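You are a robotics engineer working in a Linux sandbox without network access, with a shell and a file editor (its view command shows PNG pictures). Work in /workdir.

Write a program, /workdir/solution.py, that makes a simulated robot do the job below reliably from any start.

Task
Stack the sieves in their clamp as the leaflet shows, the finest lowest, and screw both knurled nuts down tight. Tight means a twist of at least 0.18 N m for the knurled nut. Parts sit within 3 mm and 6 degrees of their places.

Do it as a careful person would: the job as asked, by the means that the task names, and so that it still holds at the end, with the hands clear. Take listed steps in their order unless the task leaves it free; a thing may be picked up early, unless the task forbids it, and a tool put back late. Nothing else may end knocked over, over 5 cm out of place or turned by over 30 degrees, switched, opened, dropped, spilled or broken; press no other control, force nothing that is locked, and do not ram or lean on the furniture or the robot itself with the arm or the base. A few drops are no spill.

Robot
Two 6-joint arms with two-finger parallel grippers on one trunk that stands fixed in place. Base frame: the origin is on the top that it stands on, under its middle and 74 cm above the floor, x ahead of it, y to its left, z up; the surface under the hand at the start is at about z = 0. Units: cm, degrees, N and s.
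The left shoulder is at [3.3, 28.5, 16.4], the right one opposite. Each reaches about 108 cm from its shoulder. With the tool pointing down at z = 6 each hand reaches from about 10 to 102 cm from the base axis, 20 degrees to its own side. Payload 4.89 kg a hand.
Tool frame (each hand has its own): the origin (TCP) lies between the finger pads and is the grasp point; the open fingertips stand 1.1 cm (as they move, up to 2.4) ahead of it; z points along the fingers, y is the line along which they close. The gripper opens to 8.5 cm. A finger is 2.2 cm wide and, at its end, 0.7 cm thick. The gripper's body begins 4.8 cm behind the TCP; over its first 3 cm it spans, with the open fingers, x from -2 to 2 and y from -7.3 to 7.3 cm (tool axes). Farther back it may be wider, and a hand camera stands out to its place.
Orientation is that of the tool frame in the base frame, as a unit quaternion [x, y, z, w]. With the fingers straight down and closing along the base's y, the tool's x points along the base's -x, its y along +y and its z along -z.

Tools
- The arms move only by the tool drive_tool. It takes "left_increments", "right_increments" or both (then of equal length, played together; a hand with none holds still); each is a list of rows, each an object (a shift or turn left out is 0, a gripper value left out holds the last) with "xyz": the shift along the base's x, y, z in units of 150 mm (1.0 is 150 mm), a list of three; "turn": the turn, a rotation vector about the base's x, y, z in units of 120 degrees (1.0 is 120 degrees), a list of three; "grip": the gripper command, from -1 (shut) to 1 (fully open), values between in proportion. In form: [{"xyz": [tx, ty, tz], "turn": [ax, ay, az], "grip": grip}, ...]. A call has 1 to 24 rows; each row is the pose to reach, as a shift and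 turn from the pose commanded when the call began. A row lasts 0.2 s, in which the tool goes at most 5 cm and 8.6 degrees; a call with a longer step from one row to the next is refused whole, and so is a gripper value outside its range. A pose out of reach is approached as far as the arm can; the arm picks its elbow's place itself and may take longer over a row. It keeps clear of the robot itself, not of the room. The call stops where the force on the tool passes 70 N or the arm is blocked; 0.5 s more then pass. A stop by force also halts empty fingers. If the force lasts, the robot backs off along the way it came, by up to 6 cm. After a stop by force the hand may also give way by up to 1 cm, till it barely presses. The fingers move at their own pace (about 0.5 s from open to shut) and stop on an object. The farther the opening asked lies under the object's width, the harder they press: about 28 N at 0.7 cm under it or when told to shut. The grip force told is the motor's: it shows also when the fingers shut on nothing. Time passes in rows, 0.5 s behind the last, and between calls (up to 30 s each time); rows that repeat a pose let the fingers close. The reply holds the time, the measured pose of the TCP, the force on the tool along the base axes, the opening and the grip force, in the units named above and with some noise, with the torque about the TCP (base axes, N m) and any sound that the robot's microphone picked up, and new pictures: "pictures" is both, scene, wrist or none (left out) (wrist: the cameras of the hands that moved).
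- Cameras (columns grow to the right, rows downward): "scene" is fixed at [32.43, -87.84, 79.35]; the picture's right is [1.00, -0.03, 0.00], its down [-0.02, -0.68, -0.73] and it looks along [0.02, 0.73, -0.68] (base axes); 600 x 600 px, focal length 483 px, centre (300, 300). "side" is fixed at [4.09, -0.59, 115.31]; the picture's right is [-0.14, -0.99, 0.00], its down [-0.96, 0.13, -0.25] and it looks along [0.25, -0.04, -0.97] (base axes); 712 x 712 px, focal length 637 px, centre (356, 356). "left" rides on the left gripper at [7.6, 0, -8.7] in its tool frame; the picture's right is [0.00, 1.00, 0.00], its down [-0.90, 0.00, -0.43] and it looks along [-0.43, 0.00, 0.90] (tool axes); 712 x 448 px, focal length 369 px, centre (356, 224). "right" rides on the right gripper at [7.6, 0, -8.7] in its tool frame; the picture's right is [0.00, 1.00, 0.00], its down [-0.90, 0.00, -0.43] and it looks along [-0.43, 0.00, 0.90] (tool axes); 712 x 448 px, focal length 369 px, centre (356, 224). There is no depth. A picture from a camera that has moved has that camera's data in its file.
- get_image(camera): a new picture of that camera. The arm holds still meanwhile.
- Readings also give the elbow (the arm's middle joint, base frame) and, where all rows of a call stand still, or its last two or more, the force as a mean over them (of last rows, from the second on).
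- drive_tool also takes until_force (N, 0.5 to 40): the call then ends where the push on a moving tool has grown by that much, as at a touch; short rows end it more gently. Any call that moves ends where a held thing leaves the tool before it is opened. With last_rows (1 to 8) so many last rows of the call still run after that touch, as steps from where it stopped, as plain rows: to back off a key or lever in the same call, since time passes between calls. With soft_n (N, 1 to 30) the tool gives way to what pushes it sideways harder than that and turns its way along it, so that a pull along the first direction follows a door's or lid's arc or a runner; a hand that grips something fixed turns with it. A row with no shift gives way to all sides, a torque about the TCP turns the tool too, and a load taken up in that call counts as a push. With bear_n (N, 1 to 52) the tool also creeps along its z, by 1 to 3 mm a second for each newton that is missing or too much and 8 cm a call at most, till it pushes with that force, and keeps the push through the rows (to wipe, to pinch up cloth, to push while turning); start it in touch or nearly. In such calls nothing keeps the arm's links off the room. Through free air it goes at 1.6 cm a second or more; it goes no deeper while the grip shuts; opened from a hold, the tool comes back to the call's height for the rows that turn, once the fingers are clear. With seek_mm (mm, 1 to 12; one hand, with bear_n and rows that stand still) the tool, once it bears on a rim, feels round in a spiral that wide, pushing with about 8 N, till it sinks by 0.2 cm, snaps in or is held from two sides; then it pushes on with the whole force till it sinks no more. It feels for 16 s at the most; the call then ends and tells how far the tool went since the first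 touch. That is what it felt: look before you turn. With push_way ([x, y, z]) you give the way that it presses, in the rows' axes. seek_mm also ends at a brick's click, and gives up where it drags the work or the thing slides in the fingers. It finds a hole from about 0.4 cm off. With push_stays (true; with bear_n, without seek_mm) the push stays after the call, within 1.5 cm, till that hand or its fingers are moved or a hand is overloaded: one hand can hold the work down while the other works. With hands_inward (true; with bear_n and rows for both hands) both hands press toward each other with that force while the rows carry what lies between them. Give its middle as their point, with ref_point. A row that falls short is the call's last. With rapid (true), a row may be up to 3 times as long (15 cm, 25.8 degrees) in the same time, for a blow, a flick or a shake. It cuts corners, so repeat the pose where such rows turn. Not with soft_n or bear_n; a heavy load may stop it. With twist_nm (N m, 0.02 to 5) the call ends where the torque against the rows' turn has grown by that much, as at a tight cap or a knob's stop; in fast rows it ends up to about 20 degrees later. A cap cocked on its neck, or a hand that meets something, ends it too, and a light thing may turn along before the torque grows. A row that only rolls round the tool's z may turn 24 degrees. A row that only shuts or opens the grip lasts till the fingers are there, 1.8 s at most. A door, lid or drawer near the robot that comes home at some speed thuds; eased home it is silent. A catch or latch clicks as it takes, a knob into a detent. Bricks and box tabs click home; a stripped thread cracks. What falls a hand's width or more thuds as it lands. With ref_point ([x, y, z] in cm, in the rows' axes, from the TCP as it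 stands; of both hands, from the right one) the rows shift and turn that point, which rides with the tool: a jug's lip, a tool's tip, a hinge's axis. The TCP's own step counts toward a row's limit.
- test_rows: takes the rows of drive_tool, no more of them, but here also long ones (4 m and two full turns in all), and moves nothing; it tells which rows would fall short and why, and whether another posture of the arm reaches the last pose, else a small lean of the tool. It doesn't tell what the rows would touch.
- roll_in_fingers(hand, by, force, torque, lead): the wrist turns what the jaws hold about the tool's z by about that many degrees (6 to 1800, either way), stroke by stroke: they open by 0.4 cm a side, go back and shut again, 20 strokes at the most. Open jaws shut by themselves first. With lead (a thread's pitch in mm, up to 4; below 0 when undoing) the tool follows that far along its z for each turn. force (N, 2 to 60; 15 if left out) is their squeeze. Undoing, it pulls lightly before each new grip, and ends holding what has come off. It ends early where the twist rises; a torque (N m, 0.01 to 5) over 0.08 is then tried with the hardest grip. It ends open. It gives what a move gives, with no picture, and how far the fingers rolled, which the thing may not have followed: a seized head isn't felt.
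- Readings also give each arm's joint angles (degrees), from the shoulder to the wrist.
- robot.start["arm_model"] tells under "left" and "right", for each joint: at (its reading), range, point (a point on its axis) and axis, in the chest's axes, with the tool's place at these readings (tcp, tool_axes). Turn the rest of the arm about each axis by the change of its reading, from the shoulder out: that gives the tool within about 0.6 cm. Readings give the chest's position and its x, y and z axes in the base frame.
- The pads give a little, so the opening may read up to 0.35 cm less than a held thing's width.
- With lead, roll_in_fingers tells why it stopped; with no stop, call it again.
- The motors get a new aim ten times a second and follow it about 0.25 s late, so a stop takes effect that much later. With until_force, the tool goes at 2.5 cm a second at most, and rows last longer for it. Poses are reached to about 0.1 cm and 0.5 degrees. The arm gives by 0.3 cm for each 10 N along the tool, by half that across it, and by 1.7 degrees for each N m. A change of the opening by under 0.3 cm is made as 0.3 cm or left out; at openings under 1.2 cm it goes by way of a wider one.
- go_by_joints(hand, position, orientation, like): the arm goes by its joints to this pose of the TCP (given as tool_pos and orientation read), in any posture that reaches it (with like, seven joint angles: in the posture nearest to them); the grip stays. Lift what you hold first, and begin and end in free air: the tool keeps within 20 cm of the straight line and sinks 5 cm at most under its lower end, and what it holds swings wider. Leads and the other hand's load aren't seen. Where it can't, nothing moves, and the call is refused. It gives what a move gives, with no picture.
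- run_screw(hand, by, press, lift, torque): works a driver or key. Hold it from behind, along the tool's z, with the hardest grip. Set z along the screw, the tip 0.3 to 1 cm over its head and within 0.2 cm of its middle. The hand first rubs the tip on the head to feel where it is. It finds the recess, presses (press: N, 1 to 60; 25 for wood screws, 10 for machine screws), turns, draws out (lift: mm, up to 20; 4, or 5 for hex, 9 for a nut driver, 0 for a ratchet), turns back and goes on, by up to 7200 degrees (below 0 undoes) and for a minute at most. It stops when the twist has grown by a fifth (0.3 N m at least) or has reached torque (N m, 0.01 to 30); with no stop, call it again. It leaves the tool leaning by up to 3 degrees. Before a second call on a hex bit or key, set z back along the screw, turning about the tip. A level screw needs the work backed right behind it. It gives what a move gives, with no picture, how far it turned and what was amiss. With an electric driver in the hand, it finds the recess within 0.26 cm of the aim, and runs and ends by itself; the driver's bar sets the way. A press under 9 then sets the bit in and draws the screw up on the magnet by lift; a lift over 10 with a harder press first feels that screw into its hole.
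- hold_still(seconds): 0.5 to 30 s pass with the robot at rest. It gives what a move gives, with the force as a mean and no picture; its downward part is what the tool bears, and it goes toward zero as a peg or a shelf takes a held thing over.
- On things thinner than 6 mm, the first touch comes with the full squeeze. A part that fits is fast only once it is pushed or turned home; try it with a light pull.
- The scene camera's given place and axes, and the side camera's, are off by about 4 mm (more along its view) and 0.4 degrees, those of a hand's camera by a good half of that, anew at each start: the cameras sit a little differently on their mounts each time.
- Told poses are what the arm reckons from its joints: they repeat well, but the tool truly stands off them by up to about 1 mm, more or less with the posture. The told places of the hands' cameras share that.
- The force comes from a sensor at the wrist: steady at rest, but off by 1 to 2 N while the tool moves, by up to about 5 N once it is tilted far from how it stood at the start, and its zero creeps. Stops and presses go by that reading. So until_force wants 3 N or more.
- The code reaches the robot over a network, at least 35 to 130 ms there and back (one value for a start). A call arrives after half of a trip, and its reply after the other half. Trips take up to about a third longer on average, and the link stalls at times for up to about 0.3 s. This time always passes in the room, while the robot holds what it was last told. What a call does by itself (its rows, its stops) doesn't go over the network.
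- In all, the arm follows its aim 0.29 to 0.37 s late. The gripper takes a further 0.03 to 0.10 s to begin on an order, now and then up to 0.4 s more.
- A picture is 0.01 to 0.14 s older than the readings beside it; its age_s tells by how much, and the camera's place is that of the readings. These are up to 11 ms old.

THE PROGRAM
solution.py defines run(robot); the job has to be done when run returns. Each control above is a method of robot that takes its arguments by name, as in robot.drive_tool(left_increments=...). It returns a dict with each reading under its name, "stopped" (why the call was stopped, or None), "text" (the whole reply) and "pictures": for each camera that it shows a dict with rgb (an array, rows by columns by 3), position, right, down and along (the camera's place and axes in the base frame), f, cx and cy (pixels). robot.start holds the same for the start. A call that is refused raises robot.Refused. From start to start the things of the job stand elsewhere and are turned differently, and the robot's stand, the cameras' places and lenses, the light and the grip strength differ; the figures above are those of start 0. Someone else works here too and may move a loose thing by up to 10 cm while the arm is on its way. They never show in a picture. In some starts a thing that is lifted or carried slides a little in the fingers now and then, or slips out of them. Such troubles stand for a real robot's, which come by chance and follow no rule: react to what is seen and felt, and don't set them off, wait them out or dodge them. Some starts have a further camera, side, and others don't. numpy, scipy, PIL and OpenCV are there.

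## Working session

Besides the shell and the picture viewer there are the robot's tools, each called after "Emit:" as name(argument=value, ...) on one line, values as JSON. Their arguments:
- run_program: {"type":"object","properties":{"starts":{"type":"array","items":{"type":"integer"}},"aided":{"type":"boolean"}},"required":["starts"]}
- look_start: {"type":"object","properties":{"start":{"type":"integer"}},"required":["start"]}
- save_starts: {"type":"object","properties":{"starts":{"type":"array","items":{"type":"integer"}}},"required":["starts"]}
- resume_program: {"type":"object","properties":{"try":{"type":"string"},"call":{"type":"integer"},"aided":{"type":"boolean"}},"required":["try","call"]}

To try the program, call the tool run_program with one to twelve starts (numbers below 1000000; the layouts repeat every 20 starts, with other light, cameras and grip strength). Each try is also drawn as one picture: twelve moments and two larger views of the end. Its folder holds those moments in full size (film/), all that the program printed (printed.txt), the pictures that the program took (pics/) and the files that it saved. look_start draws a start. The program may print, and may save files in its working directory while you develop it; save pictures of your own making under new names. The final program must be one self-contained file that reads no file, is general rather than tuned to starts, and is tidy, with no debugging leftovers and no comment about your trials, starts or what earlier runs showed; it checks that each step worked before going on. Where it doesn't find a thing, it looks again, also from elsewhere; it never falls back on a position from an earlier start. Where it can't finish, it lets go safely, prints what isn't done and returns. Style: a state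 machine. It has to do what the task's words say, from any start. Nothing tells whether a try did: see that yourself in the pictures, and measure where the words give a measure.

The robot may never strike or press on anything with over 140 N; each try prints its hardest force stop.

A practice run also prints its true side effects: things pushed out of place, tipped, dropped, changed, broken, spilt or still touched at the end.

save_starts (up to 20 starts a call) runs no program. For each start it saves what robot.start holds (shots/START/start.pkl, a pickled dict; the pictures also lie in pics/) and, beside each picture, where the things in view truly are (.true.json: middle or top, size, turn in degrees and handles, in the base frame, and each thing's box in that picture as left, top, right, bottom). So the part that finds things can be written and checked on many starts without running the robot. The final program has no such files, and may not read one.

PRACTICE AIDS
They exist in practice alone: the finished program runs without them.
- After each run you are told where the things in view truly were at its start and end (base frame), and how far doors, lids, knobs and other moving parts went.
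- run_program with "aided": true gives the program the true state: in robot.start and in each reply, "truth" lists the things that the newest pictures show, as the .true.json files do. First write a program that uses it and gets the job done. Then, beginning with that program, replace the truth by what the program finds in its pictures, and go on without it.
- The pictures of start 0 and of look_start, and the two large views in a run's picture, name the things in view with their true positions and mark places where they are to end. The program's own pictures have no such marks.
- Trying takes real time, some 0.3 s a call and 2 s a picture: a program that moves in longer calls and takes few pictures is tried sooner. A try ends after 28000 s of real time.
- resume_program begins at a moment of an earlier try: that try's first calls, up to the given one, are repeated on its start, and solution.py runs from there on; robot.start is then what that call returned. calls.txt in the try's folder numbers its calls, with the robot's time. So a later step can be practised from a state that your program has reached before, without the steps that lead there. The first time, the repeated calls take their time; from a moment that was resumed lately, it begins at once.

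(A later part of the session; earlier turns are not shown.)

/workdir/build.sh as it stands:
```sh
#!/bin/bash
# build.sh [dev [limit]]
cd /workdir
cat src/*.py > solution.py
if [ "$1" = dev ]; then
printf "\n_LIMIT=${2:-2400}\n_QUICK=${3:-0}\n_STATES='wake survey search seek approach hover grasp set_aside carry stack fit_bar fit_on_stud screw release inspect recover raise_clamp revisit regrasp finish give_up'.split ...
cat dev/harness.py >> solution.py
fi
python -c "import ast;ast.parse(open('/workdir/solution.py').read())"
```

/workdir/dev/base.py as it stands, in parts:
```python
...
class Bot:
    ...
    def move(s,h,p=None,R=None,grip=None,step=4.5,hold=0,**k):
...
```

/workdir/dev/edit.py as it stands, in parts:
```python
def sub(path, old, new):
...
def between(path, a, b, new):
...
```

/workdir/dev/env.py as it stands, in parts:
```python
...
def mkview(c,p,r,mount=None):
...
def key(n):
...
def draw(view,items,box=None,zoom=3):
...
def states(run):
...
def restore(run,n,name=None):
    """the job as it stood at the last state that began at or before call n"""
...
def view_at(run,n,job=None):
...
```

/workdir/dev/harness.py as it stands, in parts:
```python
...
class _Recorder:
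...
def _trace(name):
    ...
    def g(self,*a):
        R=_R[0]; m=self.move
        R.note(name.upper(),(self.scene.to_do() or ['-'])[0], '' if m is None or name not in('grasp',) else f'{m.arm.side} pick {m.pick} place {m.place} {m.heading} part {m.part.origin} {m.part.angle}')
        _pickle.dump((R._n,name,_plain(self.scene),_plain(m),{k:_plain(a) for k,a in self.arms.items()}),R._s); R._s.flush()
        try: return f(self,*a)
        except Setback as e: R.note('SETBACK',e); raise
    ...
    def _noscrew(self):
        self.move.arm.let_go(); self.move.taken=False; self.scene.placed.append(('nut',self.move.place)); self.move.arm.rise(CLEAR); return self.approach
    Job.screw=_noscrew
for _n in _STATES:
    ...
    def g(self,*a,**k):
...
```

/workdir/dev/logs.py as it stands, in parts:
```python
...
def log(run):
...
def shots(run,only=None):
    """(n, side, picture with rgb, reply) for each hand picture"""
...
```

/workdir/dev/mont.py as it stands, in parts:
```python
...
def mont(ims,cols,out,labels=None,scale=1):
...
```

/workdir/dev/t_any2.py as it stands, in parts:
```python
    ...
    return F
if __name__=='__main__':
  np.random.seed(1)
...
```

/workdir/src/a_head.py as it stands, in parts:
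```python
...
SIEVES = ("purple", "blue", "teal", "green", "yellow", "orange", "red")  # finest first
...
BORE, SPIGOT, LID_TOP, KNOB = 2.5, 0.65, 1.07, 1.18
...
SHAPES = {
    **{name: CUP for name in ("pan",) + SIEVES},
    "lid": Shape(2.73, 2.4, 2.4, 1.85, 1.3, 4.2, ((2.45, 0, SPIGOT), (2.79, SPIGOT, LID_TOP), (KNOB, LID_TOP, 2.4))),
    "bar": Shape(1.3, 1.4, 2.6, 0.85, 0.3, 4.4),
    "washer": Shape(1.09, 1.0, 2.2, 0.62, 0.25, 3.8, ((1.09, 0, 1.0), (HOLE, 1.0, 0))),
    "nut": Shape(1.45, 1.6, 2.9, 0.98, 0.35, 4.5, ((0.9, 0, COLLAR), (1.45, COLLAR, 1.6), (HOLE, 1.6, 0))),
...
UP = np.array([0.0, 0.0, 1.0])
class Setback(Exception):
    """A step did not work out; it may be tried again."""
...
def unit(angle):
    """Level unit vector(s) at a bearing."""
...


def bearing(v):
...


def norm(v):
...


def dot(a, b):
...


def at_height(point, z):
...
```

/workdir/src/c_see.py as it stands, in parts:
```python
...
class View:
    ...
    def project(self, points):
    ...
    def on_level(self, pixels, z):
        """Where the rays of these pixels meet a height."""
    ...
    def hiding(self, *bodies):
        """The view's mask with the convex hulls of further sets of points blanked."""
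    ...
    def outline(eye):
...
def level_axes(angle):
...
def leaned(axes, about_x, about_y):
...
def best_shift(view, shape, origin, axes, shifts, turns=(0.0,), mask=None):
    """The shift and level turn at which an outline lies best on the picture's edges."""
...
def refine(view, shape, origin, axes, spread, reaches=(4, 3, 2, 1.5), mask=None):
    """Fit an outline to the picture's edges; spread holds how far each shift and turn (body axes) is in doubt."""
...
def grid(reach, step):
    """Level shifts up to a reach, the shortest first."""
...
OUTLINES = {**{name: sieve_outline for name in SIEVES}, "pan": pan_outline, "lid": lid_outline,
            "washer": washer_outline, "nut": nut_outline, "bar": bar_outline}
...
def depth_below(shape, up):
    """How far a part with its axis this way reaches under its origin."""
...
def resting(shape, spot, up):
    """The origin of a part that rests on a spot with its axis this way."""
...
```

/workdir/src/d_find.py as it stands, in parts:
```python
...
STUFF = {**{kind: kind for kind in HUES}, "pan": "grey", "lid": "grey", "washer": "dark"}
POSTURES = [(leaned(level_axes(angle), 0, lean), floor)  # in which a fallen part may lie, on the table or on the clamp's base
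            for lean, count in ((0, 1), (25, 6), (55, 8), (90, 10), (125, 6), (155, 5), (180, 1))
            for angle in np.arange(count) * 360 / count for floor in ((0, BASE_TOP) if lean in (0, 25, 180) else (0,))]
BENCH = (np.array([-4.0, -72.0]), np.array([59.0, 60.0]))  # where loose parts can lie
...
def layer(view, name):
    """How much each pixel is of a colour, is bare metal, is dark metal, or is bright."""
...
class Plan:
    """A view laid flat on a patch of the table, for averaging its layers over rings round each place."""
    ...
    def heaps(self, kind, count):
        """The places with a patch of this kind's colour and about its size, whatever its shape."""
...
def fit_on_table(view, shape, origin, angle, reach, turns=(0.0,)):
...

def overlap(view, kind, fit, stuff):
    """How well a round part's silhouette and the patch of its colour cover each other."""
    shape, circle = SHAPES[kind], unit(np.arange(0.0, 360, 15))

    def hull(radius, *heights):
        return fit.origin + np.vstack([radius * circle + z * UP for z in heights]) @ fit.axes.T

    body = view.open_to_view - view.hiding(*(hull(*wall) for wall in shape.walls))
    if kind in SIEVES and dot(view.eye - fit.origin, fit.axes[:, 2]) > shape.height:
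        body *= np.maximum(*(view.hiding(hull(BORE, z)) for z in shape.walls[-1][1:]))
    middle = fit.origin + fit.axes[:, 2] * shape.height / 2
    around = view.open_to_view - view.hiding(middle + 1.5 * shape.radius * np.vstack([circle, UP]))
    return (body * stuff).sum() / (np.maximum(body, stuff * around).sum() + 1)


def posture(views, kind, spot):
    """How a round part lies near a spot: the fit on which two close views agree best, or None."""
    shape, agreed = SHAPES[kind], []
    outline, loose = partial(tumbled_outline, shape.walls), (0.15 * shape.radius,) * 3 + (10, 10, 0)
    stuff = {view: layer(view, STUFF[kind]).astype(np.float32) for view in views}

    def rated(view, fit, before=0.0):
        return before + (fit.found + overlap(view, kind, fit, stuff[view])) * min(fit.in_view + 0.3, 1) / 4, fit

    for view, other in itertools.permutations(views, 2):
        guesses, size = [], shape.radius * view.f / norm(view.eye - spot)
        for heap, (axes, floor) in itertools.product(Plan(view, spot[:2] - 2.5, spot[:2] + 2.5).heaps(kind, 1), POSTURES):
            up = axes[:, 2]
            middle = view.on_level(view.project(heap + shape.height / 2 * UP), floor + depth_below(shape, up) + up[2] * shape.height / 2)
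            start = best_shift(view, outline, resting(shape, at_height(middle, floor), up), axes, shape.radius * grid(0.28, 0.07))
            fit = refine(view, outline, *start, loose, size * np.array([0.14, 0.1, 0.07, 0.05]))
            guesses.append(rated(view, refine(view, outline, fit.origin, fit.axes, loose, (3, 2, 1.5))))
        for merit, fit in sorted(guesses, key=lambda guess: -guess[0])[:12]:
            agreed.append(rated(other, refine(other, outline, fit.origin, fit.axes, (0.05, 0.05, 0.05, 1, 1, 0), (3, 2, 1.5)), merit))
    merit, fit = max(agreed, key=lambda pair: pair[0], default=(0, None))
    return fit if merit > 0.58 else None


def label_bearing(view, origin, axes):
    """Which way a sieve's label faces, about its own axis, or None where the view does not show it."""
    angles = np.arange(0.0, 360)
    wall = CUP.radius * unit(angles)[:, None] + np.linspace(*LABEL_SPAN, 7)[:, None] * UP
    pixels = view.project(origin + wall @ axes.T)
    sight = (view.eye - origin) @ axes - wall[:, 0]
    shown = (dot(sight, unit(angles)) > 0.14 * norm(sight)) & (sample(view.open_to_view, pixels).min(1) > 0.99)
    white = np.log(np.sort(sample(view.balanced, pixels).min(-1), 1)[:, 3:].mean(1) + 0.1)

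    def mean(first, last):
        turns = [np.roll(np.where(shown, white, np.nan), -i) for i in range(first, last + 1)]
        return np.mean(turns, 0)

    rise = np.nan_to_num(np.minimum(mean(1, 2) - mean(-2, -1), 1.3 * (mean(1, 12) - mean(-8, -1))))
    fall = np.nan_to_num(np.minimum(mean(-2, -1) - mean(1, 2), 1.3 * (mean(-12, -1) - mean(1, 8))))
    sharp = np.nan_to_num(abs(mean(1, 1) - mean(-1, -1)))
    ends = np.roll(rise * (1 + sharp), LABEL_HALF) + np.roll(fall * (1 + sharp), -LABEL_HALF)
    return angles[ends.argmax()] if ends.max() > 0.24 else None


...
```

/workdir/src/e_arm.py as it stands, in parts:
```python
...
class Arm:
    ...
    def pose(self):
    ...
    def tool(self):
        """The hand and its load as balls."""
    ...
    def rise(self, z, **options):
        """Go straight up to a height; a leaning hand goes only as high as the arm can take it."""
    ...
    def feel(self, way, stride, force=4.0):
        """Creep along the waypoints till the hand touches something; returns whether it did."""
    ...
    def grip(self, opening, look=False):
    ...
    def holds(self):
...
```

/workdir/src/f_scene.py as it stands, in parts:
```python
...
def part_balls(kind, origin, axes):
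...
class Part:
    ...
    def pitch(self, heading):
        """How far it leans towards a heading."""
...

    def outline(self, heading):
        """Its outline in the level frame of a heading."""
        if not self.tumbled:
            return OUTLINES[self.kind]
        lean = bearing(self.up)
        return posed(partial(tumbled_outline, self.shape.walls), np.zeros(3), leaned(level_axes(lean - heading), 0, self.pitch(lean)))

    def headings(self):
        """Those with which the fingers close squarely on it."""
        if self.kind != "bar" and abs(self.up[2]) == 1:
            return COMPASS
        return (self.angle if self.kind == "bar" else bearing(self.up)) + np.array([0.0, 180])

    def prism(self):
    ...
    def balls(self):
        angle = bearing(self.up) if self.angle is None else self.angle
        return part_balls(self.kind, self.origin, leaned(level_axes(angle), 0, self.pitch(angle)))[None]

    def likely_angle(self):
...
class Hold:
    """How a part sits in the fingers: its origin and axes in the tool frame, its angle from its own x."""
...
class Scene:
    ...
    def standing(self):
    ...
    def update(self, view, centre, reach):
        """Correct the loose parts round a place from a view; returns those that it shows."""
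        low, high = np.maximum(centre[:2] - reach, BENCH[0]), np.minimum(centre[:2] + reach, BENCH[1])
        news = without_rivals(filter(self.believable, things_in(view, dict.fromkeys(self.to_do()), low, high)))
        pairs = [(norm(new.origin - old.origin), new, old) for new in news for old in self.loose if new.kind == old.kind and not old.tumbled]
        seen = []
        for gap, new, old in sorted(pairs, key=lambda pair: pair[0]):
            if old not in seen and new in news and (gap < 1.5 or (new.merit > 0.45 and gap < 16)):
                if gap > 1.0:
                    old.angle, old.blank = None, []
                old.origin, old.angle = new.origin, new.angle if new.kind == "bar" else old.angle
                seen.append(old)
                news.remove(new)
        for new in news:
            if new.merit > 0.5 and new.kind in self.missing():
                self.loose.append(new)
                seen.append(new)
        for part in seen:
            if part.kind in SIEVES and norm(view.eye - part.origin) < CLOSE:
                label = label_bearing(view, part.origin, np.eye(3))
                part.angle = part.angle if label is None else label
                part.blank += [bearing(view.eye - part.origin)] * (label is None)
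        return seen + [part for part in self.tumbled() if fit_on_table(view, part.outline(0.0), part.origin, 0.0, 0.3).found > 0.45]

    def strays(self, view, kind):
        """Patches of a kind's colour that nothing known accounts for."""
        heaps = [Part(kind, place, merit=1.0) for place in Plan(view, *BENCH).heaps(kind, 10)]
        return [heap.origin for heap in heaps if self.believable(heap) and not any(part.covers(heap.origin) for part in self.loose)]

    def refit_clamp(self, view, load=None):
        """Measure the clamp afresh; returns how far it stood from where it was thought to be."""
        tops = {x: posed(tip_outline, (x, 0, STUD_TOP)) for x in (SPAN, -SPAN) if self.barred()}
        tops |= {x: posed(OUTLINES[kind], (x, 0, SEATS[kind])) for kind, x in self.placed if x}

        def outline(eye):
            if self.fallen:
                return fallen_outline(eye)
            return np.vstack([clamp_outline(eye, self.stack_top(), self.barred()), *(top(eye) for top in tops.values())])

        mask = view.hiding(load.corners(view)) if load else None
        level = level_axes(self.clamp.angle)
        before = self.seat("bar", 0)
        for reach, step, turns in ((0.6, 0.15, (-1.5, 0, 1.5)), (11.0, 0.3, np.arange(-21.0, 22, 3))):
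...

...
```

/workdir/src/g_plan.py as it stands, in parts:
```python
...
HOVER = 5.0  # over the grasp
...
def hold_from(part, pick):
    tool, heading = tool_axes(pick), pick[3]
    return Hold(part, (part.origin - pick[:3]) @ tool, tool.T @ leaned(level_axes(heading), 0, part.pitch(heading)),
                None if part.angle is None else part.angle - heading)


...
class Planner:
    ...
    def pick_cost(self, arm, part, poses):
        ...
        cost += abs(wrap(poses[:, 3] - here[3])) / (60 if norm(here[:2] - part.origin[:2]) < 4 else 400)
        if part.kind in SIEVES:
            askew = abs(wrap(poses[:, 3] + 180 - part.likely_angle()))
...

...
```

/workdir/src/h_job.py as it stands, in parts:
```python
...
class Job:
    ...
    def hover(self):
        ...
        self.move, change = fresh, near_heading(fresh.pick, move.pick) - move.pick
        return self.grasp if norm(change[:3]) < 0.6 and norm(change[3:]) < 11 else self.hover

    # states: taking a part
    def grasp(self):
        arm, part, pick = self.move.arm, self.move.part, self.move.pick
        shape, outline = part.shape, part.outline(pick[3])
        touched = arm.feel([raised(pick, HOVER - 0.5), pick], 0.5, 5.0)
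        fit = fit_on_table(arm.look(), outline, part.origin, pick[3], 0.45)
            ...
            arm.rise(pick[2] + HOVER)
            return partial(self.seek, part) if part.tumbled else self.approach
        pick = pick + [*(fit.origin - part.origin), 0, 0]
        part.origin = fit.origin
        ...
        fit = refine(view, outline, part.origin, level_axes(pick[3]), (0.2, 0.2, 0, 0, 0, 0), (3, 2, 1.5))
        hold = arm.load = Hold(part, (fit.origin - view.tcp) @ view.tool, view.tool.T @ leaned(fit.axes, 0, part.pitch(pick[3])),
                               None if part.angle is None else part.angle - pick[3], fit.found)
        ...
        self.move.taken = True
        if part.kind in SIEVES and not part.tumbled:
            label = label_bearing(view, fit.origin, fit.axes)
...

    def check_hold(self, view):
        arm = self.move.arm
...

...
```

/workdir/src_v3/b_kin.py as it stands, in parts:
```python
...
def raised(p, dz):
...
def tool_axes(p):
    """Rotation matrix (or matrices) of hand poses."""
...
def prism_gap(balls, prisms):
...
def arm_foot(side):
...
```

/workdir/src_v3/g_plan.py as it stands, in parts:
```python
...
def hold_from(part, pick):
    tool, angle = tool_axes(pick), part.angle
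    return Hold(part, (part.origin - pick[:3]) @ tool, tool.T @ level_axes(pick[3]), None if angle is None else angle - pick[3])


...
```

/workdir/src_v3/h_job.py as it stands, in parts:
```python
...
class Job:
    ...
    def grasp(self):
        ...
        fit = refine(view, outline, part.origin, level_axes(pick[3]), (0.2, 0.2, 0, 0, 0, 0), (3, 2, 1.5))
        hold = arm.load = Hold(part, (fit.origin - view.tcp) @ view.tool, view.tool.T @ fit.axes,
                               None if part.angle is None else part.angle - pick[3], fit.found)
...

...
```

```bash
cd /workdir; cut -c1-200 runs/024_start0/trace.txt | head -70; echo; cut -c1-200 runs/024_start2/trace.txt | sed -n '/DROP lid/,+45p'
```

```text
[0 0s] WAKE pan 
[2 2s] SURVEY pan 
[4 5s]    camera [ 7.64  0.   -8.68] 0.98
[6 7s]    camera [ 7.75  0.   -9.04] 0.99
[12 15s]    take_stock missing [] pan:2.07 orange:1.81 yellow:1.76 red:1.68 nut:1.65 green:1.53 washer:1.50 nut:1.47 washer:1.40 purple:1.31 lid:1.29 blue:1.27 teal:1.17 bar:0.67
[18 28s] GRASP pan left pick [ 17.8    2.4    3.01  35.   -45.  ] place None None part [17.17  1.96  0.  ] None
[30 50s] DROP pan side
[30 50s] SEEK pan 
[32 54s]    strays [array([24.8, -2.4]), array([ 30. , -10.2]), array([31.2, -3.4]), array([ 29.4, -15.6]), array([41. , 28.2])]
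[49 86s]    strays [array([58.2,  4.4]), array([30.4, -2.8]), array([24.2, -1.6]), array([ 24.2, -15. ])]
[71 134s]    strays [array([ 0.4, -3.4]), array([41.4, 29.8]), array([31.8, -3.2]), array([25. , -2.4]), array([25. , -8.4]), array([ 24.4, -15.6])]
[79 147s]    strays [array([3.2, 9.6]), array([ 4.6, 57.4]), array([16.8, 59.8]), array([ 9.2, 15.6]), array([ 4.4, 28.6]), array([34.8, 59.8])]
[96 179s]    strays [array([41.4, 29.6]), array([30.6, -2.6]), array([ 24.2, -15. ]), array([24.6, -0.2])]
[100 186s]    strays [array([ 29.4, -15.8]), array([ 25.2, -11.6]), array([30.2, -2.2]), array([24.8, -2. ])]
[115 212s]    strays [array([ 0.8, -1.6]), array([-0. ,  5.6]), array([ 24.8, -15.6])]
[126 231s]    strays [array([ 23., -16.]), array([ 29.4, -15.6]), array([58.4,  5.8]), array([56.6, -6.6]), array([25.4, -2. ])]
[138 259s]    strays [array([  9.2, -45. ]), array([ 23.6, -15. ]), array([ 29.6, -11.2]), array([26.8, -1.6]), array([ 29.4, -16.6])]
[140 261s]    strays [array([ 24.2, -14.8]), array([  1.8, -32.6]), array([ 30.6, -14.8]), array([  9.8, -44.6]), array([  7.6, -27.4]), array([ 15. , -20.8]), array([ 13.8, -15. ])]
[141 261s]    test: right hand would fall short: row 5 (row 5: the arm would meet the robot's body; short by 4.3 cm and 0.0 degrees; no clear posture reaches the last pos
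[148 272s] STORY pan side ['LOST']
[149 272s]    test: right hand would fall short: row 1, 2, 3, 4, 5 (row 1: the arm would meet the robot's body; short by 18.7 cm and 0.0 degrees; another posture of the a
[149 272s] skip the right arm has no free way
[149 272s] WAKE pan 
[151 274s] SETBACK the right hand fell short of its pose

[114 243s] DROP lid toss
[114 243s] SEEK pan 
[116 247s]    strays [array([31.8, 36.6]), array([25. , -2.8]), array([22.4, -9.4]), array([ 20.2, -15. ]), array([30.6, -5.4])]
[122 254s]    lay lid [31.84 36.43  2.21] a179.9 lean177.1 v1.00 f0.63 -> [31.87 36.49  2.4 ] up [-0. -0. -1.] tumbled True
[122 254s] APPROACH pan 
[122 254s] HOVER pan 
[127 267s] GRASP pan right pick [ 32.18  35.64   2.48 110.    45.  ] place None None part [31.87 36.49  2.4 ] None
[130 273s] SEEK pan 
[135 282s]    strays [array([31.8, 36.2]), array([3.6, 9.8]), array([ 4.2, 29.6]), array([ 9.6, 19. ]), array([45.2, 59.8]), array([17. , 59.8])]
[141 289s]    lay lid [31.82 36.41  2.63] a-180.0 lean177.7 v1.00 f0.65 -> [31.81 36.46  2.4 ] up [-0. -0. -1.] tumbled True
[141 289s] APPROACH pan 
[141 289s] HOVER pan 
[146 302s] GRASP pan right pick [ 32.12  35.61   2.48 110.    45.  ] place None None part [31.81 36.46  2.4 ] None
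[149 308s] SEEK pan 
[154 317s]    strays [array([31.8, 36.4]), array([ 3.6, 10. ]), array([ 3.8, 29.8]), array([ 9.8, 18.4]), array([45.4, 59.8]), array([17. , 59.8])]
[160 323s]    lay lid [31.8  36.47  2.28] a180.0 lean179.7 v1.00 f0.67 -> [31.8  36.46  2.4 ] up [-0. -0. -1.] tumbled True
[160 323s] APPROACH pan 
[160 323s] HOVER pan 
[165 337s] GRASP pan right pick [ 32.12  35.61   2.48 110.    45.  ] place None None part [31.8  36.46  2.4 ] None
[168 343s] SEEK pan 
[173 352s]    strays [array([31.8, 36.4]), array([ 3.4, 10. ]), array([ 4.4, 29.4]), array([ 9.6, 18. ]), array([45.4, 59.8]), array([17. , 59.8])]
[179 359s]    lay lid [31.79 36.4   2.63] a-180.0 lean177.7 v1.00 f0.60 -> [31.79 36.45  2.4 ] up [-0. -0. -1.] tumbled True
[179 359s] APPROACH pan 
[179 359s] HOVER pan 
[184 372s] GRASP pan right pick [ 32.1   35.59   2.48 110.    45.  ] place None None part [31.79 36.45  2.4 ] None
[187 378s] SEEK pan 
[192 387s]    strays [array([32. , 36.4]), array([ 5.4, 27.2]), array([3.8, 9.6]), array([10. , 19.2]), array([45.4, 59.8]), array([ 7.4, 14.2])]
[198 394s]    lay lid [31.79 36.41  2.63] a180.0 lean178.0 v1.00 f0.62 -> [31.79 36.45  2.4 ] up [-0. -0. -1.] tumbled True
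[198 394s] APPROACH pan 
[198 394s] HOVER pan 
[203 407s] GRASP pan right pick [ 32.1   35.6    2.48 110.    45.  ] place None None part [31.79 36.45  2.4 ] None
[206 414s] SEEK pan 
[211 423s]    strays [array([31.8, 36.4]), array([ 3.4, 10. ]), array([ 4.4, 29.4]), array([10. , 18.8]), array([ 7.2, 14. ]), array([17.2, 59.8])]
[217 430s]    lay lid [31.82 36.44  2.2 ] a180.0 lean178.7 v1.00 f0.64 -> [31.84 36.42  2.4 ] up [-0. -0. -1.] tumbled True
[217 430s] APPROACH pan 
[217 430s] HOVER pan 
[222 443s] GRASP pan right pick [ 32.16  35.57   2.48 110.    45.  ] place None None part [31.84 36.42  2.4 ] None
[225 449s] SEEK pan 
[230 458s]    strays [array([31.8, 36.4]), array([ 3.6, 10.2]), array([ 4.2, 29.8]), array([ 9.8, 18.6]), array([45.2, 59.8]), array([17. , 59.8])]
[236 465s]    lay lid [31.8  36.48  2.44] a179.5 lean175.4 v1.00 f0.71 -> [31.86 36.42  2.4 ] up [-0. -0. -1.] tumbled True
[236 465s] APPROACH pan 
[236 465s] HOVER pan 
[241 478s] GRASP pan right pick [ 32.18  35.56   2.48 110.    45.  ] place None None part [31.86 36.42  2.4 ] None
[244 485s] SEEK pan 
[249 493s]    strays [array([32. , 36.4]), array([3.4, 9.8]), array([ 3.8, 29.8]), array([ 9.8, 18.6]), array([45.4, 59.8]), array([17.2, 59.8])]
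[255 500s]    lay lid [31.79 36.4   2.62] a-180.0 lean178.0 v1.00 f0.65 -> [31.79 36.44  2.4 ] up [-0. -0. -1.] tumbled True
```

```bash
cd /workdir/dev; cat > t_lid.py <<'EOF'
from env import *
run='../runs/024_start2'
L={x[0]:x for x in log(run)}
for n in (128,129): print(n,L[n][1],L[n][3]['stopped'],L[n][3]['right_tool_pos'])
job=restore(run,127,'grasp'); part=job.move.part; pick=job.move.pick; print(part)
ims=[]
for n in (127,129):
    v=view_at(run,n,job); o=part.outline(pick[3]); f=fit_on_table(v,o,part.origin,pick[3],0.45); print(f.origin-part.origin,f.found,f.in_view)
    ims.append(draw(v,[(o,f)],zoom=1))
mont(ims,2,'/workdir/pics/m.png',['hover','pick'])
EOF
python t_lid.py; cut -c1-170 ../runs/024_start5/trace.txt | grep -v strays | head -60;  cut -c1-170 ../runs/024_start3/trace.txt | grep -v strays | grep -B12 -A6 SETBACK; grep -h skip ../runs/024*/trace.txt
```

```text
128 drive_tool None [32.21, 35.64, 2.52]
129 drive_tool None [32.22, 35.64, 2.54]
Part(kind='lid', origin=array([31.87, 36.49,  2.4 ]), angle=None, merit=np.float64(1.1354166666666665), blank=[], set_aside=0, tumbled=np.True_, up=array([-0., -0., -1.]))
[-0.17  0.18  0.  ] 0.6220472440944882 1.0
[-0.13  0.39  0.  ] 0.48175182481751827 1.0
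[0 0s] WAKE pan 
[2 3s] SURVEY pan 
[4 6s]    camera [ 7.43 -0.09 -8.54] 0.99
[6 8s]    camera [ 7.74 -0.03 -8.5 ] 1.00
[12 17s]    take_stock missing [] washer:2.25 nut:2.14 yellow:2.05 bar:1.90 pan:1.87 red:1.82 teal:1.65 purple:1.63 orange:1.52 lid:1.49 washer:1.49 blue:1.40 green:1.27 
[17 30s] GRASP pan right pick [ 31.56 -19.53   2.56 140.    45.  ] place None None part [ 30.74 -18.85   0.  ] None
[22 38s] skip the right arm has no free way
[23 70s] WAKE pan 
[30 83s] GRASP pan right pick [ 34.02 -30.21   3.01 335.   -45.  ] place None None part [ 33.32 -29.89   0.  ] None
[43 108s] DROP purple side
[43 108s] SEEK pan 
[69 145s] STORY purple side ['LOST']
[75 153s] GRASP pan right pick [ 38.87  -9.5    2.63 345.   -45.  ] place None None part [37.86 -9.23  0.  ] None
[87 180s] DROP nut toss
[87 180s] SEEK pan 
[122 233s] STORY nut toss ['LOST']
[128 241s] GRASP pan right pick [ 15.63 -23.74   3.01 300.    45.  ] place None None part [ 16.02 -24.41   0.  ] 184.0
[133 250s] skip the right arm has no free way
[134 281s] WAKE pan 
[142 294s] GRASP pan left pick [ 14.7   15.39   2.99 315.     0.  ] place None None part [14.7  15.39  0.  ] None
[153 317s] DROP pan toss
[153 317s] SEEK pan 
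[161 327s]    lay pan [31.11 15.79 -0.02] a-0.0 lean0.7 v1.00 f0.68 -> [31.11 15.77  0.  ] up [0. 0. 1.] tumbled False
[161 327s] STORY pan toss ['0/0 e0.1', 'ok']
[167 339s] GRASP pan right pick [ 48.64 -17.67   2.63  20.    45.  ] place None None part [ 49.61 -17.31   0.  ] None
[155 276s] GRASP pan right pick [ 42.33 -30.23   2.63 110.    45.  ] place None None part [ 41.98 -29.25   0.  ] None
[160 283s] skip the right arm has no free way
[161 315s] WAKE pan 
[168 326s] GRASP pan right pick [ 30.41 -41.65   3.01 335.   -45.  ] place None None part [ 29.71 -41.32   0.  ] None
[181 356s] DROP red side
[181 356s] SEEK pan 
[190 369s]    lay red [ 38.12 -26.74   2.88] a-28.8 lean89.3 v1.00 f0.70 -> [ 38.12 -26.74   2.78] up [ 0.85 -0.53  0.01] tumbled True
[190 369s] APPROACH pan 
[190 369s] HOVER pan 
[195 383s] GRASP pan left pick [ 40.11 -27.97   3.97 148.27  25.  ] place None None part [ 38.12 -26.74   2.78] None
[200 392s] SET_ASIDE pan 
[204 405s]    stop: stopped in row 15 (left hand): the held thing left the tool; the commanded pose is now the
[204 405s] SETBACK the left arm was stopped in row 15 (left hand): the held thing left the tool; the commanded pose is now the measured one
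[204 405s] RECOVER pan 
[206 407s] SEEK pan 
[214 418s]    lay red [42.76 26.92 -0.02] a-0.0 lean0.0 v1.00 f0.84 -> [42.76 26.92  0.  ] up [0. 0. 1.] tumbled False
[214 418s] STORY red side ['89/90 e0.1', 'setback:the left arm was stopped in ro', '0/0 e0.0', 'ok']
[218 426s] GRASP pan left pick [ 20.91   1.63   3.01 315.    45.  ] place None None part [21.46  1.09  0.  ] None
[227 441s] GRASP pan right pick [ 51.03 -32.96   2.63 355.    45.  ] place None None part [ 52.06 -33.05   0.  ] None
[149 272s] skip the right arm has no free way
[23 38s] skip the left arm has no free way
[388 750s] skip the left arm has no free way
[160 283s] skip the right arm has no free way
[232 449s] skip the right arm has no free way
[22 38s] skip the right arm has no free way
[133 250s] skip the right arm has no free way
```

View /workdir/pics/m.png

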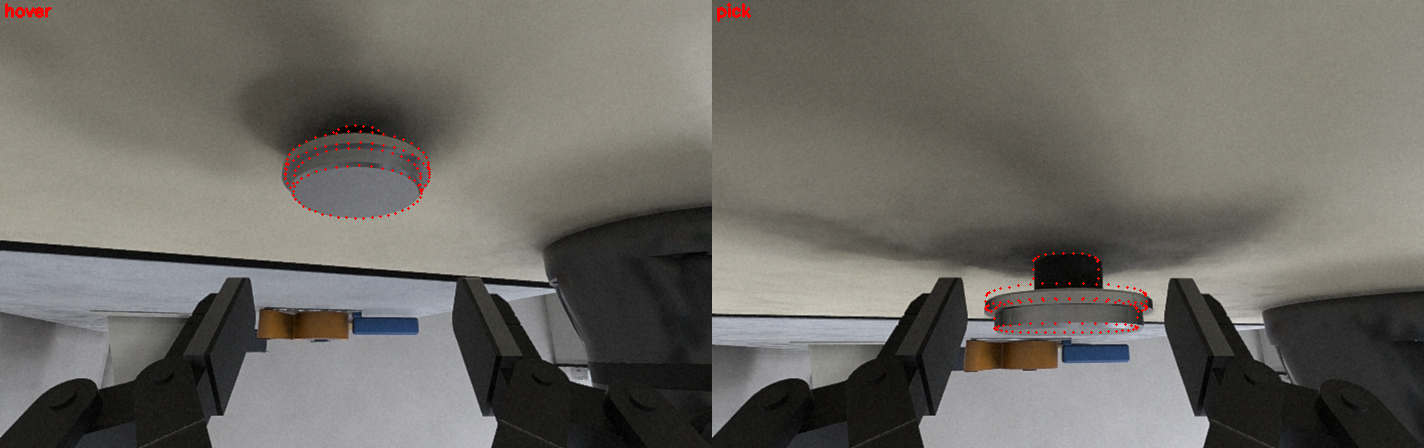

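```bash
cd /workdir/dev; grep -n "strays" ../runs/024_start5/trace.txt | head -12 | cut -c1-200; cat > t_side.py <<'EOF'
from env import *
import t_any
ims=[];lab=[]
for run,kind,n0,n1 in (('../runs/024_start5','purple',43,69),('../runs/024_start0','pan',30,148)):
    job=restore(run,n0,'seek'); S=list(shots(run,range(n0,n1)))
    V=[]
    for n,c,p,r in S:
        v=mkview(c,p,r,job.arms[c].camera)
        t=[t for t in r['truth'] if key(t['name'])==kind]
        if t and v.tcp[2]<20 and norm(v.tcp[:2]-np.array(t[0]['centre'][:2]))<7: V.append((n,v,t[0]))
    print(run,[(n,t['centre'],t['tilt']) for n,v,t in V])
    for n,v,t in V[:2]:
        c=np.array(t['centre']); p=v.project(c); h=120
        H=Plan(v,c[:2]-2.5,c[:2]+2.5).heaps(kind,1); print(n,H)
        ims.append(draw(v,[],(p[0]-h,p[1]-h,p[0]+h,p[1]+h),1.5)); lab.append(str(n))
        m=(255*layer(v,STUFF[kind])).astype(np.uint8); m=np.dstack([m]*3)[max(0,int(p[1]-h)):int(p[1]+h),max(0,int(p[0]-h)):int(p[0]+h)]
        ims.append(cv2.resize(m,None,fx=1.5,fy=1.5)); lab.append('')
mont([cv2.resize(i,(360,360)) for i in ims],4,'/workdir/pics/m.png',lab)
EOF
python t_side.py
```

```text
12:[45 112s]    strays [array([ 37.4, -22. ])]
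13:[53 125s]    strays [array([ 37.8, -22. ])]
14:[55 127s]    strays [array([ 37.2, -21.2])]
15:[57 129s]    strays [array([ 37.6, -21. ])]
16:[59 133s]    strays [array([ 37.2, -22.8])]
17:[61 136s]    strays [array([ 37.8, -20.4])]
18:[63 138s]    strays [array([ 37.6, -23.2])]
19:[65 140s]    strays [array([ 37., -23.])]
20:[67 142s]    strays []
21:[69 145s]    strays []
26:[90 186s]    strays []
27:[92 188s]    strays []
../runs/024_start5 [(48, [37.4, -21.6, 2.8], 90), (51, [37.4, -21.6, 2.8], 90)]
48 [array([ 38.1, -21.3,   0. ])]
51 [array([ 37.9, -22.7,   0. ])]
../runs/024_start0 [(74, [41.1, 28.6, 2.8], 90), (77, [41.1, 28.6, 2.8], 90)]
74 [array([42. , 28.1,  0. ])]
77 [array([41.2, 29.5,  0. ])]
```

View /workdir/pics/m.png

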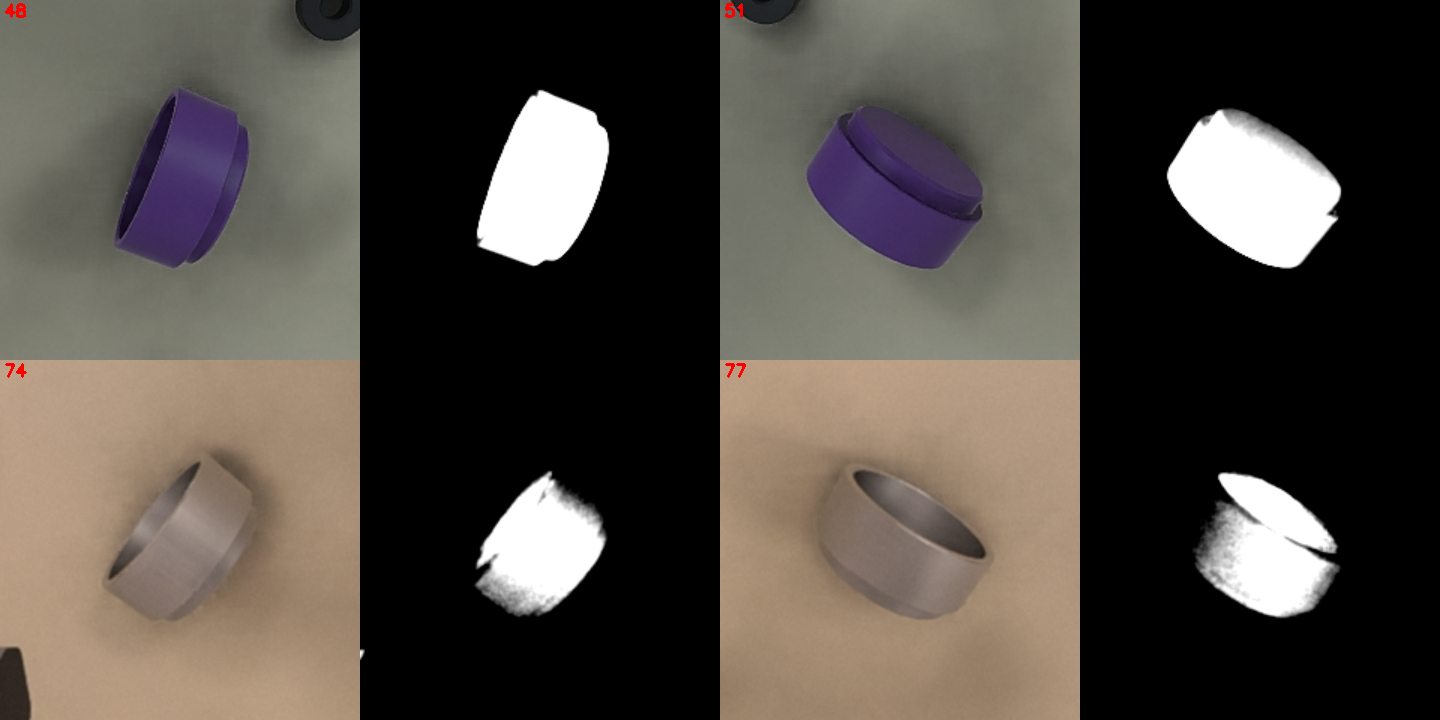

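```bash
cd /workdir/dev; cat > /tmp/ed2.py <<'EOF'
exec(open('edit.py').read())
between(D,"def overlap(view","def label_bearing",'''def surroundings(view, middle, radius):
    """1 in the part of the picture round a place."""
    return view.open_to_view - view.hiding(middle + radius * np.vstack([unit(np.arange(0.0, 360, 15)), UP]))


def overlap(view, kind, fit, stuff):
    """How well a round part's silhouette and the patch of its colour cover each other."""
    def hull(radius, *heights):
        return fit.origin + np.vstack([radius * unit(np.arange(0.0, 360, 15)) + z * UP for z in heights]) @ fit.axes.T

    shape = SHAPES[kind]
    body = view.open_to_view - view.hiding(*(hull(*wall) for wall in shape.walls))
    if kind in SIEVES and dot(view.eye - fit.origin, fit.axes[:, 2]) > shape.height:
        body *= np.maximum(*(view.hiding(hull(BORE, z)) for z in shape.walls[-1][1:]))
    patch = stuff * surroundings(view, fit.origin + fit.axes[:, 2] * shape.height / 2, 1.5 * shape.radius)
    return (body * stuff).sum() / (np.maximum(body, patch).sum() + 1)


def posture_fits(view, kind, spot, stuff):
    """A round part near a spot, fitted from each posture in which it may lie."""
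    shape = SHAPES[kind]
    outline, spread = partial(tumbled_outline, shape.walls), (0.15 * shape.radius,) * 3 + (10, 10, 0)
    reaches = shape.radius * view.f / norm(view.eye - spot) * np.array([0.14, 0.1, 0.07, 0.05])
    for heap in Plan(view, spot[:2] - 2.5, spot[:2] + 2.5).heaps(kind, 1):
        patch = cv2.moments(stuff * surroundings(view, heap + shape.height / 2 * UP, 1.3 * shape.radius))
        pixel = np.array([patch["m10"], patch["m01"]]) / (patch["m00"] + 1e-6)
        for axes, floor in POSTURES:
            up = axes[:, 2]
            middle = view.on_level(pixel, floor + depth_below(shape, up) + up[2] * shape.height / 2)
            start = best_shift(view, outline, resting(shape, at_height(middle, floor), up), axes, shape.radius * grid(0.28, 0.07))
            fit = refine(view, outline, *start, spread, reaches)
            yield refine(view, outline, fit.origin, fit.axes, spread, (3, 2, 1.5))


def posture(views, kind, spot):
    """How a round part lies near a spot: the fit on which two close views agree best, or None."""
    def merit(view, fit):
        return (fit.found + overlap(view, kind, fit, stuff[view])) * min(fit.in_view + 0.3, 1) / 2

    stuff, agreed = {view: layer(view, STUFF[kind]).astype(np.float32) for view in views}, []
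    for view, other in itertools.permutations(views, 2):
        for fit in sorted(posture_fits(view, kind, spot, stuff[view]), key=partial(merit, view))[-12:]:
            again = refine(other, partial(tumbled_outline, SHAPES[kind].walls), fit.origin, fit.axes, (0.05,) * 3 + (1, 1, 0), (3, 2, 1.5))
            agreed.append(((merit(view, fit) + merit(other, again)) / 2, again))
    best, fit = max(agreed, key=lambda pair: pair[0], default=(0, None))
    return fit if best > 0.55 else None


''')
between(F,"    def outline(self, heading):","    def headings(self)",'''    def axes(self, heading):
        """Its axes with x towards a heading along which it leans."""
        return leaned(level_axes(heading), 0, self.pitch(heading))

    def lies_in(self, view):
        """Whether a view shows a tumbled part as it is thought to lie."""
        outline = partial(tumbled_outline, self.shape.walls)
        return refine(view, outline, self.origin, self.axes(bearing(self.up)), (0.1, 0.1, 0.1, 2, 2, 0)).found > 0.4

''')
sub(F,'''        angle = bearing(self.up) if self.angle is None else self.angle
        return part_balls(self.kind, self.origin, leaned(level_axes(angle), 0, self.pitch(angle)))[None]
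''','''        return part_balls(self.kind, self.origin, self.axes(self.headings()[0]))[None]
''')
sub(F,"if fit_on_table(view, part.outline(0.0), part.origin, 0.0, 0.3).found > 0.45]","if part.lies_in(view)]")
between(F,"    def strays(self","    def refit_clamp",'''    def strays(self, view, kind):
        """Patches of a kind's colour that nothing known accounts for, on the part of the table that the hands reach."""
        known = [part.prism() for part in self.loose] + self.leaflet + arm_foot("left") + arm_foot("right")
        known += self.standing()[:1] if STUFF[kind] == "grey" else self.standing()[1:2]
        heaps = Plan(view, (8, BENCH[0][1]), BENCH[1] - (0, 3)).heaps(kind, 12)
        return [place for place in heaps if prism_gap(np.array([[*place, 0]]), known) > 0.8]

''')
sub(G,'''    tool, heading = tool_axes(pick), pick[3]
    return Hold(part, (part.origin - pick[:3]) @ tool, tool.T @ leaned(level_axes(heading), 0, part.pitch(heading)),
                None if part.angle is None else part.angle - heading)
''','''    tool, angle = tool_axes(pick), part.angle
    return Hold(part, (part.origin - pick[:3]) @ tool, tool.T @ part.axes(pick[3]), None if angle is None else angle - pick[3])
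''')
sub(H,"shape, outline = part.shape, part.outline(pick[3])\n","shape, outline = part.shape, OUTLINES[part.kind]\n")
sub(H,"            return partial(self.seek, part) if part.tumbled else self.approach\n        pick = pick","            return self.approach\n        pick = pick")
sub(H,"view.tool.T @ leaned(fit.axes, 0, part.pitch(pick[3])),","view.tool.T @ fit.axes,")
sub(H,"if part.kind in SIEVES and not part.tumbled:","if part.kind in SIEVES:")
sub(H,'''        return self.grasp if norm(change[:3]) < 0.6 and norm(change[3:]) < 11 else self.hover
''','''        if norm(change[:3]) > 0.6 or norm(change[3:]) > 11:
            return self.hover
        return self.grasp_tumbled if fresh.part.tumbled else self.grasp
''')
sub(H,'''    def check_hold(self, view):''','''    def grasp_tumbled(self):
        """Take a part as the close views showed it, to stand it up; one that lies upside down takes two goes."""
        arm, part, pick = self.move.arm, self.move.part, self.move.pick
        arm.feel([raised(pick, HOVER - 0.5), pick], 0.5, 5.0)
        self.scene.loose.remove(part)
        self.move.taken, arm.load = True, hold_from(part, arm.pose())
        arm.grip(part.shape.width - 1.0)
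        if not arm.holds():
            raise Setback(f"the fingers missed the {part.kind}")
        arm.rise(pick[2] + HOVER)
        return self.set_aside

    def check_hold(self, view):''')
sub('../build.sh',"grasp set_aside","grasp grasp_tumbled set_aside")
sub('harness.py',"not in('grasp',)","not in('grasp','grasp_tumbled')")
EOF
python /tmp/ed2.py; cd ..; ./build.sh; python dev/names.py | head -2; cd dev; cat > t_post.py <<'EOF'
from env import *
import re
from multiprocessing import Pool
src=open('/workdir/src/d_find.py').read(); i=src.index('def posture(views'); j=src.index('def label_bearing')
exec(src[i:j].replace('return fit if best > 0.55 else None','return best,fit,agreed'))
def cases(run):
    S=states(run); out=[]
    T=open(run+'/trace.txt').read().split('\n'); kind=None; ev=[]
    for l in T:
        m=re.match(r'\[(\d+) \d+s\] (DROP|SEEK|APPROACH|STORY|RECOVER) (\w+)',l)
        if m: ev.append((int(m[1]),m[2],m[3]))
    for (n,e,k),(n1,_,_) in zip(ev,ev[1:]):
        if e=='DROP': kind=k
        if e=='SEEK' and kind:
            job=restore(run,n,'seek'); V=[]
            for c,side,p,r in shots(run,range(n+1,n1+1)):
                v=mkview(side,p,r,job.arms[side].camera)
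                if v.tcp[2]<20:
                    V.append((c,v,r['truth']))
                    if len(V)==2:
                        spot=at_height(V[0][1].tcp+11*V[0][1].tool[:,2],0)
                        if norm(spot-(v.tcp+11*v.tool[:,2]))<1: out.append((kind,spot,V)); V=[]
                        else: V=V[1:]
    return out
def work(run):
    lines=[]
    for kind,spot,V in cases(run):
        t0=time.time(); best,f,ag=posture([v for _,v,_ in V],kind,spot)
        t=[t for _,_,T in V for t in T if key(t['name'])==kind and norm(np.array(t['centre'][:2])-spot[:2])<4]
        s=f'{run[-12:]} {V[0][0]:4} {kind:7} merit {best:.2f}'
        if f:
            up=f.axes[:,2]; alt=max([(m,g.lean) for m,g in ag if (abs if kind=='washer' else float)(dot(g.axes[:,2],up))<0.95],default=(0,0))
            s+=f' lean {f.lean:3.0f} alt {alt[0]:.2f}@{alt[1]:3.0f}'
        s+=' true %3d e%.1f'%(t[0]['tilt'],norm(f.origin+up*SHAPES[kind].height/2-t[0]['centre']) if f else 9) if t else ' FALSE'
        lines.append(s+' %.1fs'%(time.time()-t0))
    return '\n'.join(lines)
if __name__=='__main__':
    with Pool(4) as P:
        for s in P.map(work,sorted(glob.glob('../runs/'+sys.argv[1]+'_*'))): print(s)
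EOF
OMP_NUM_THREADS=1 python t_post.py 024
```

```text
undefined {}
unused []
s/024_start0   37 pan     merit 0.55 lean 127 alt 0.43@123 FALSE 5.4s
s/024_start0   44 pan     merit 0.51 lean 127 alt 0.46@125 FALSE 5.4s
s/024_start0   55 pan     merit 0.43 lean 126 alt 0.42@175 FALSE 5.3s
s/024_start0   63 pan     merit 0.35 lean 128 alt 0.35@155 FALSE 4.0s
s/024_start0   74 pan     merit 0.48 lean  91 alt 0.43@ 89 true  90 e0.2 3.8s
s/024_start0   82 pan     merit 0.00 FALSE 0.2s
s/024_start0   89 pan     merit 0.00 FALSE 0.1s
s/024_start0  103 pan     merit 0.42 lean 130 alt 0.41@158 FALSE 3.7s
s/024_start0  110 pan     merit 0.49 lean  53 alt 0.49@126 FALSE 2.6s
s/024_start0  120 pan     merit 0.42 lean  55 alt 0.42@125 FALSE 2.5s
s/024_start0  131 pan     merit 0.39 lean 126 alt 0.38@127 FALSE 2.3s
s/024_start0  145 pan     merit 0.00 FALSE 0.1s
s/024_start2   47 pan     merit 0.78 lean   0 alt 0.70@178 true   0 e0.0 5.3s
s/024_start2   72 red     merit 0.56 lean  26 alt 0.52@154 true  34 e0.1 5.3s
s/024_start2   93 red     merit 0.85 lean   0 alt 0.61@180 true   0 e0.2 4.5s
s/024_start2  119 lid     merit 0.79 lean 179 alt 0.68@  6 true 180 e0.2 3.7s
s/024_start2  138 lid     merit 0.85 lean 178 alt 0.74@  3 true 180 e0.1 4.3s
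s/024_start2  157 lid     merit 0.80 lean 180 alt 0.68@158 true 180 e0.1 2.9s
s/024_start2  176 lid     merit 0.79 lean 178 alt 0.69@149 true 180 e0.2 2.4s
s/024_start2  195 lid     merit 0.80 lean 171 alt 0.70@149 true 180 e0.4 2.3s
s/024_start2  214 lid     merit 0.81 lean 179 alt 0.69@158 true 180 e0.2 2.2s
s/024_start2  233 lid     merit 0.78 lean 178 alt 0.71@  3 true 180 e0.2 2.3s
s/024_start2  252 lid     merit 0.82 lean 178 alt 0.72@  6 true 180 e0.2 2.3s
s/024_start2  271 lid     merit 0.81 lean 178 alt 0.71@148 true 180 e0.2 2.4s
s/024_start2  290 lid     merit 0.79 lean 178 alt 0.74@  4 true 180 e0.2 2.4s
s/024_start2  331 nut     merit 0.90 lean 177 alt 0.79@  4 true 180 e0.1 1.7s
s/024_start2  355 nut     merit 0.63 lean  88 alt 0.62@122 true  90 e0.1 1.8s
s/024_start2  376 nut     merit 0.90 lean   4 alt 0.78@ 26 true   0 e0.1 1.7s
s/024_start3   41 washer  merit 0.00 FALSE 0.3s
s/024_start3   51 washer  merit 0.62 lean  91 alt 0.46@ 60 true  90 e0.0 3.0s
s/024_start3   76 washer  merit 0.76 lean 177 alt 0.59@155 true   0 e0.1 2.8s
s/024_start3   99 lid     merit 0.88 lean   2 alt 0.62@172 true   0 e0.2 5.0s
s/024_start3  124 teal    merit 0.58 lean  29 alt 0.53@ 51 true  35 e0.1 5.2s
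s/024_start3  147 teal    merit 0.78 lean   0 alt 0.56@180 true   0 e0.1 4.0s
s/024_start3  187 red     merit 0.82 lean  89 alt 0.65@ 90 true  90 e0.1 3.8s
s/024_start3  211 red     merit 0.85 lean   0 alt 0.63@179 true   0 e0.1 3.9s
s/024_start5   48 purple  merit 0.56 lean  90 alt 0.55@ 91 true  90 e0.4 5.4s
s/024_start5   97 nut     merit 0.22 lean 155 alt 0.21@124 FALSE 2.0s
s/024_start5  109 nut     merit 0.38 lean  56 alt 0.38@ 56 FALSE 3.7s
s/024_start5  158 pan     merit 0.80 lean   1 alt 0.70@178 true   0 e0.1 5.3s
```

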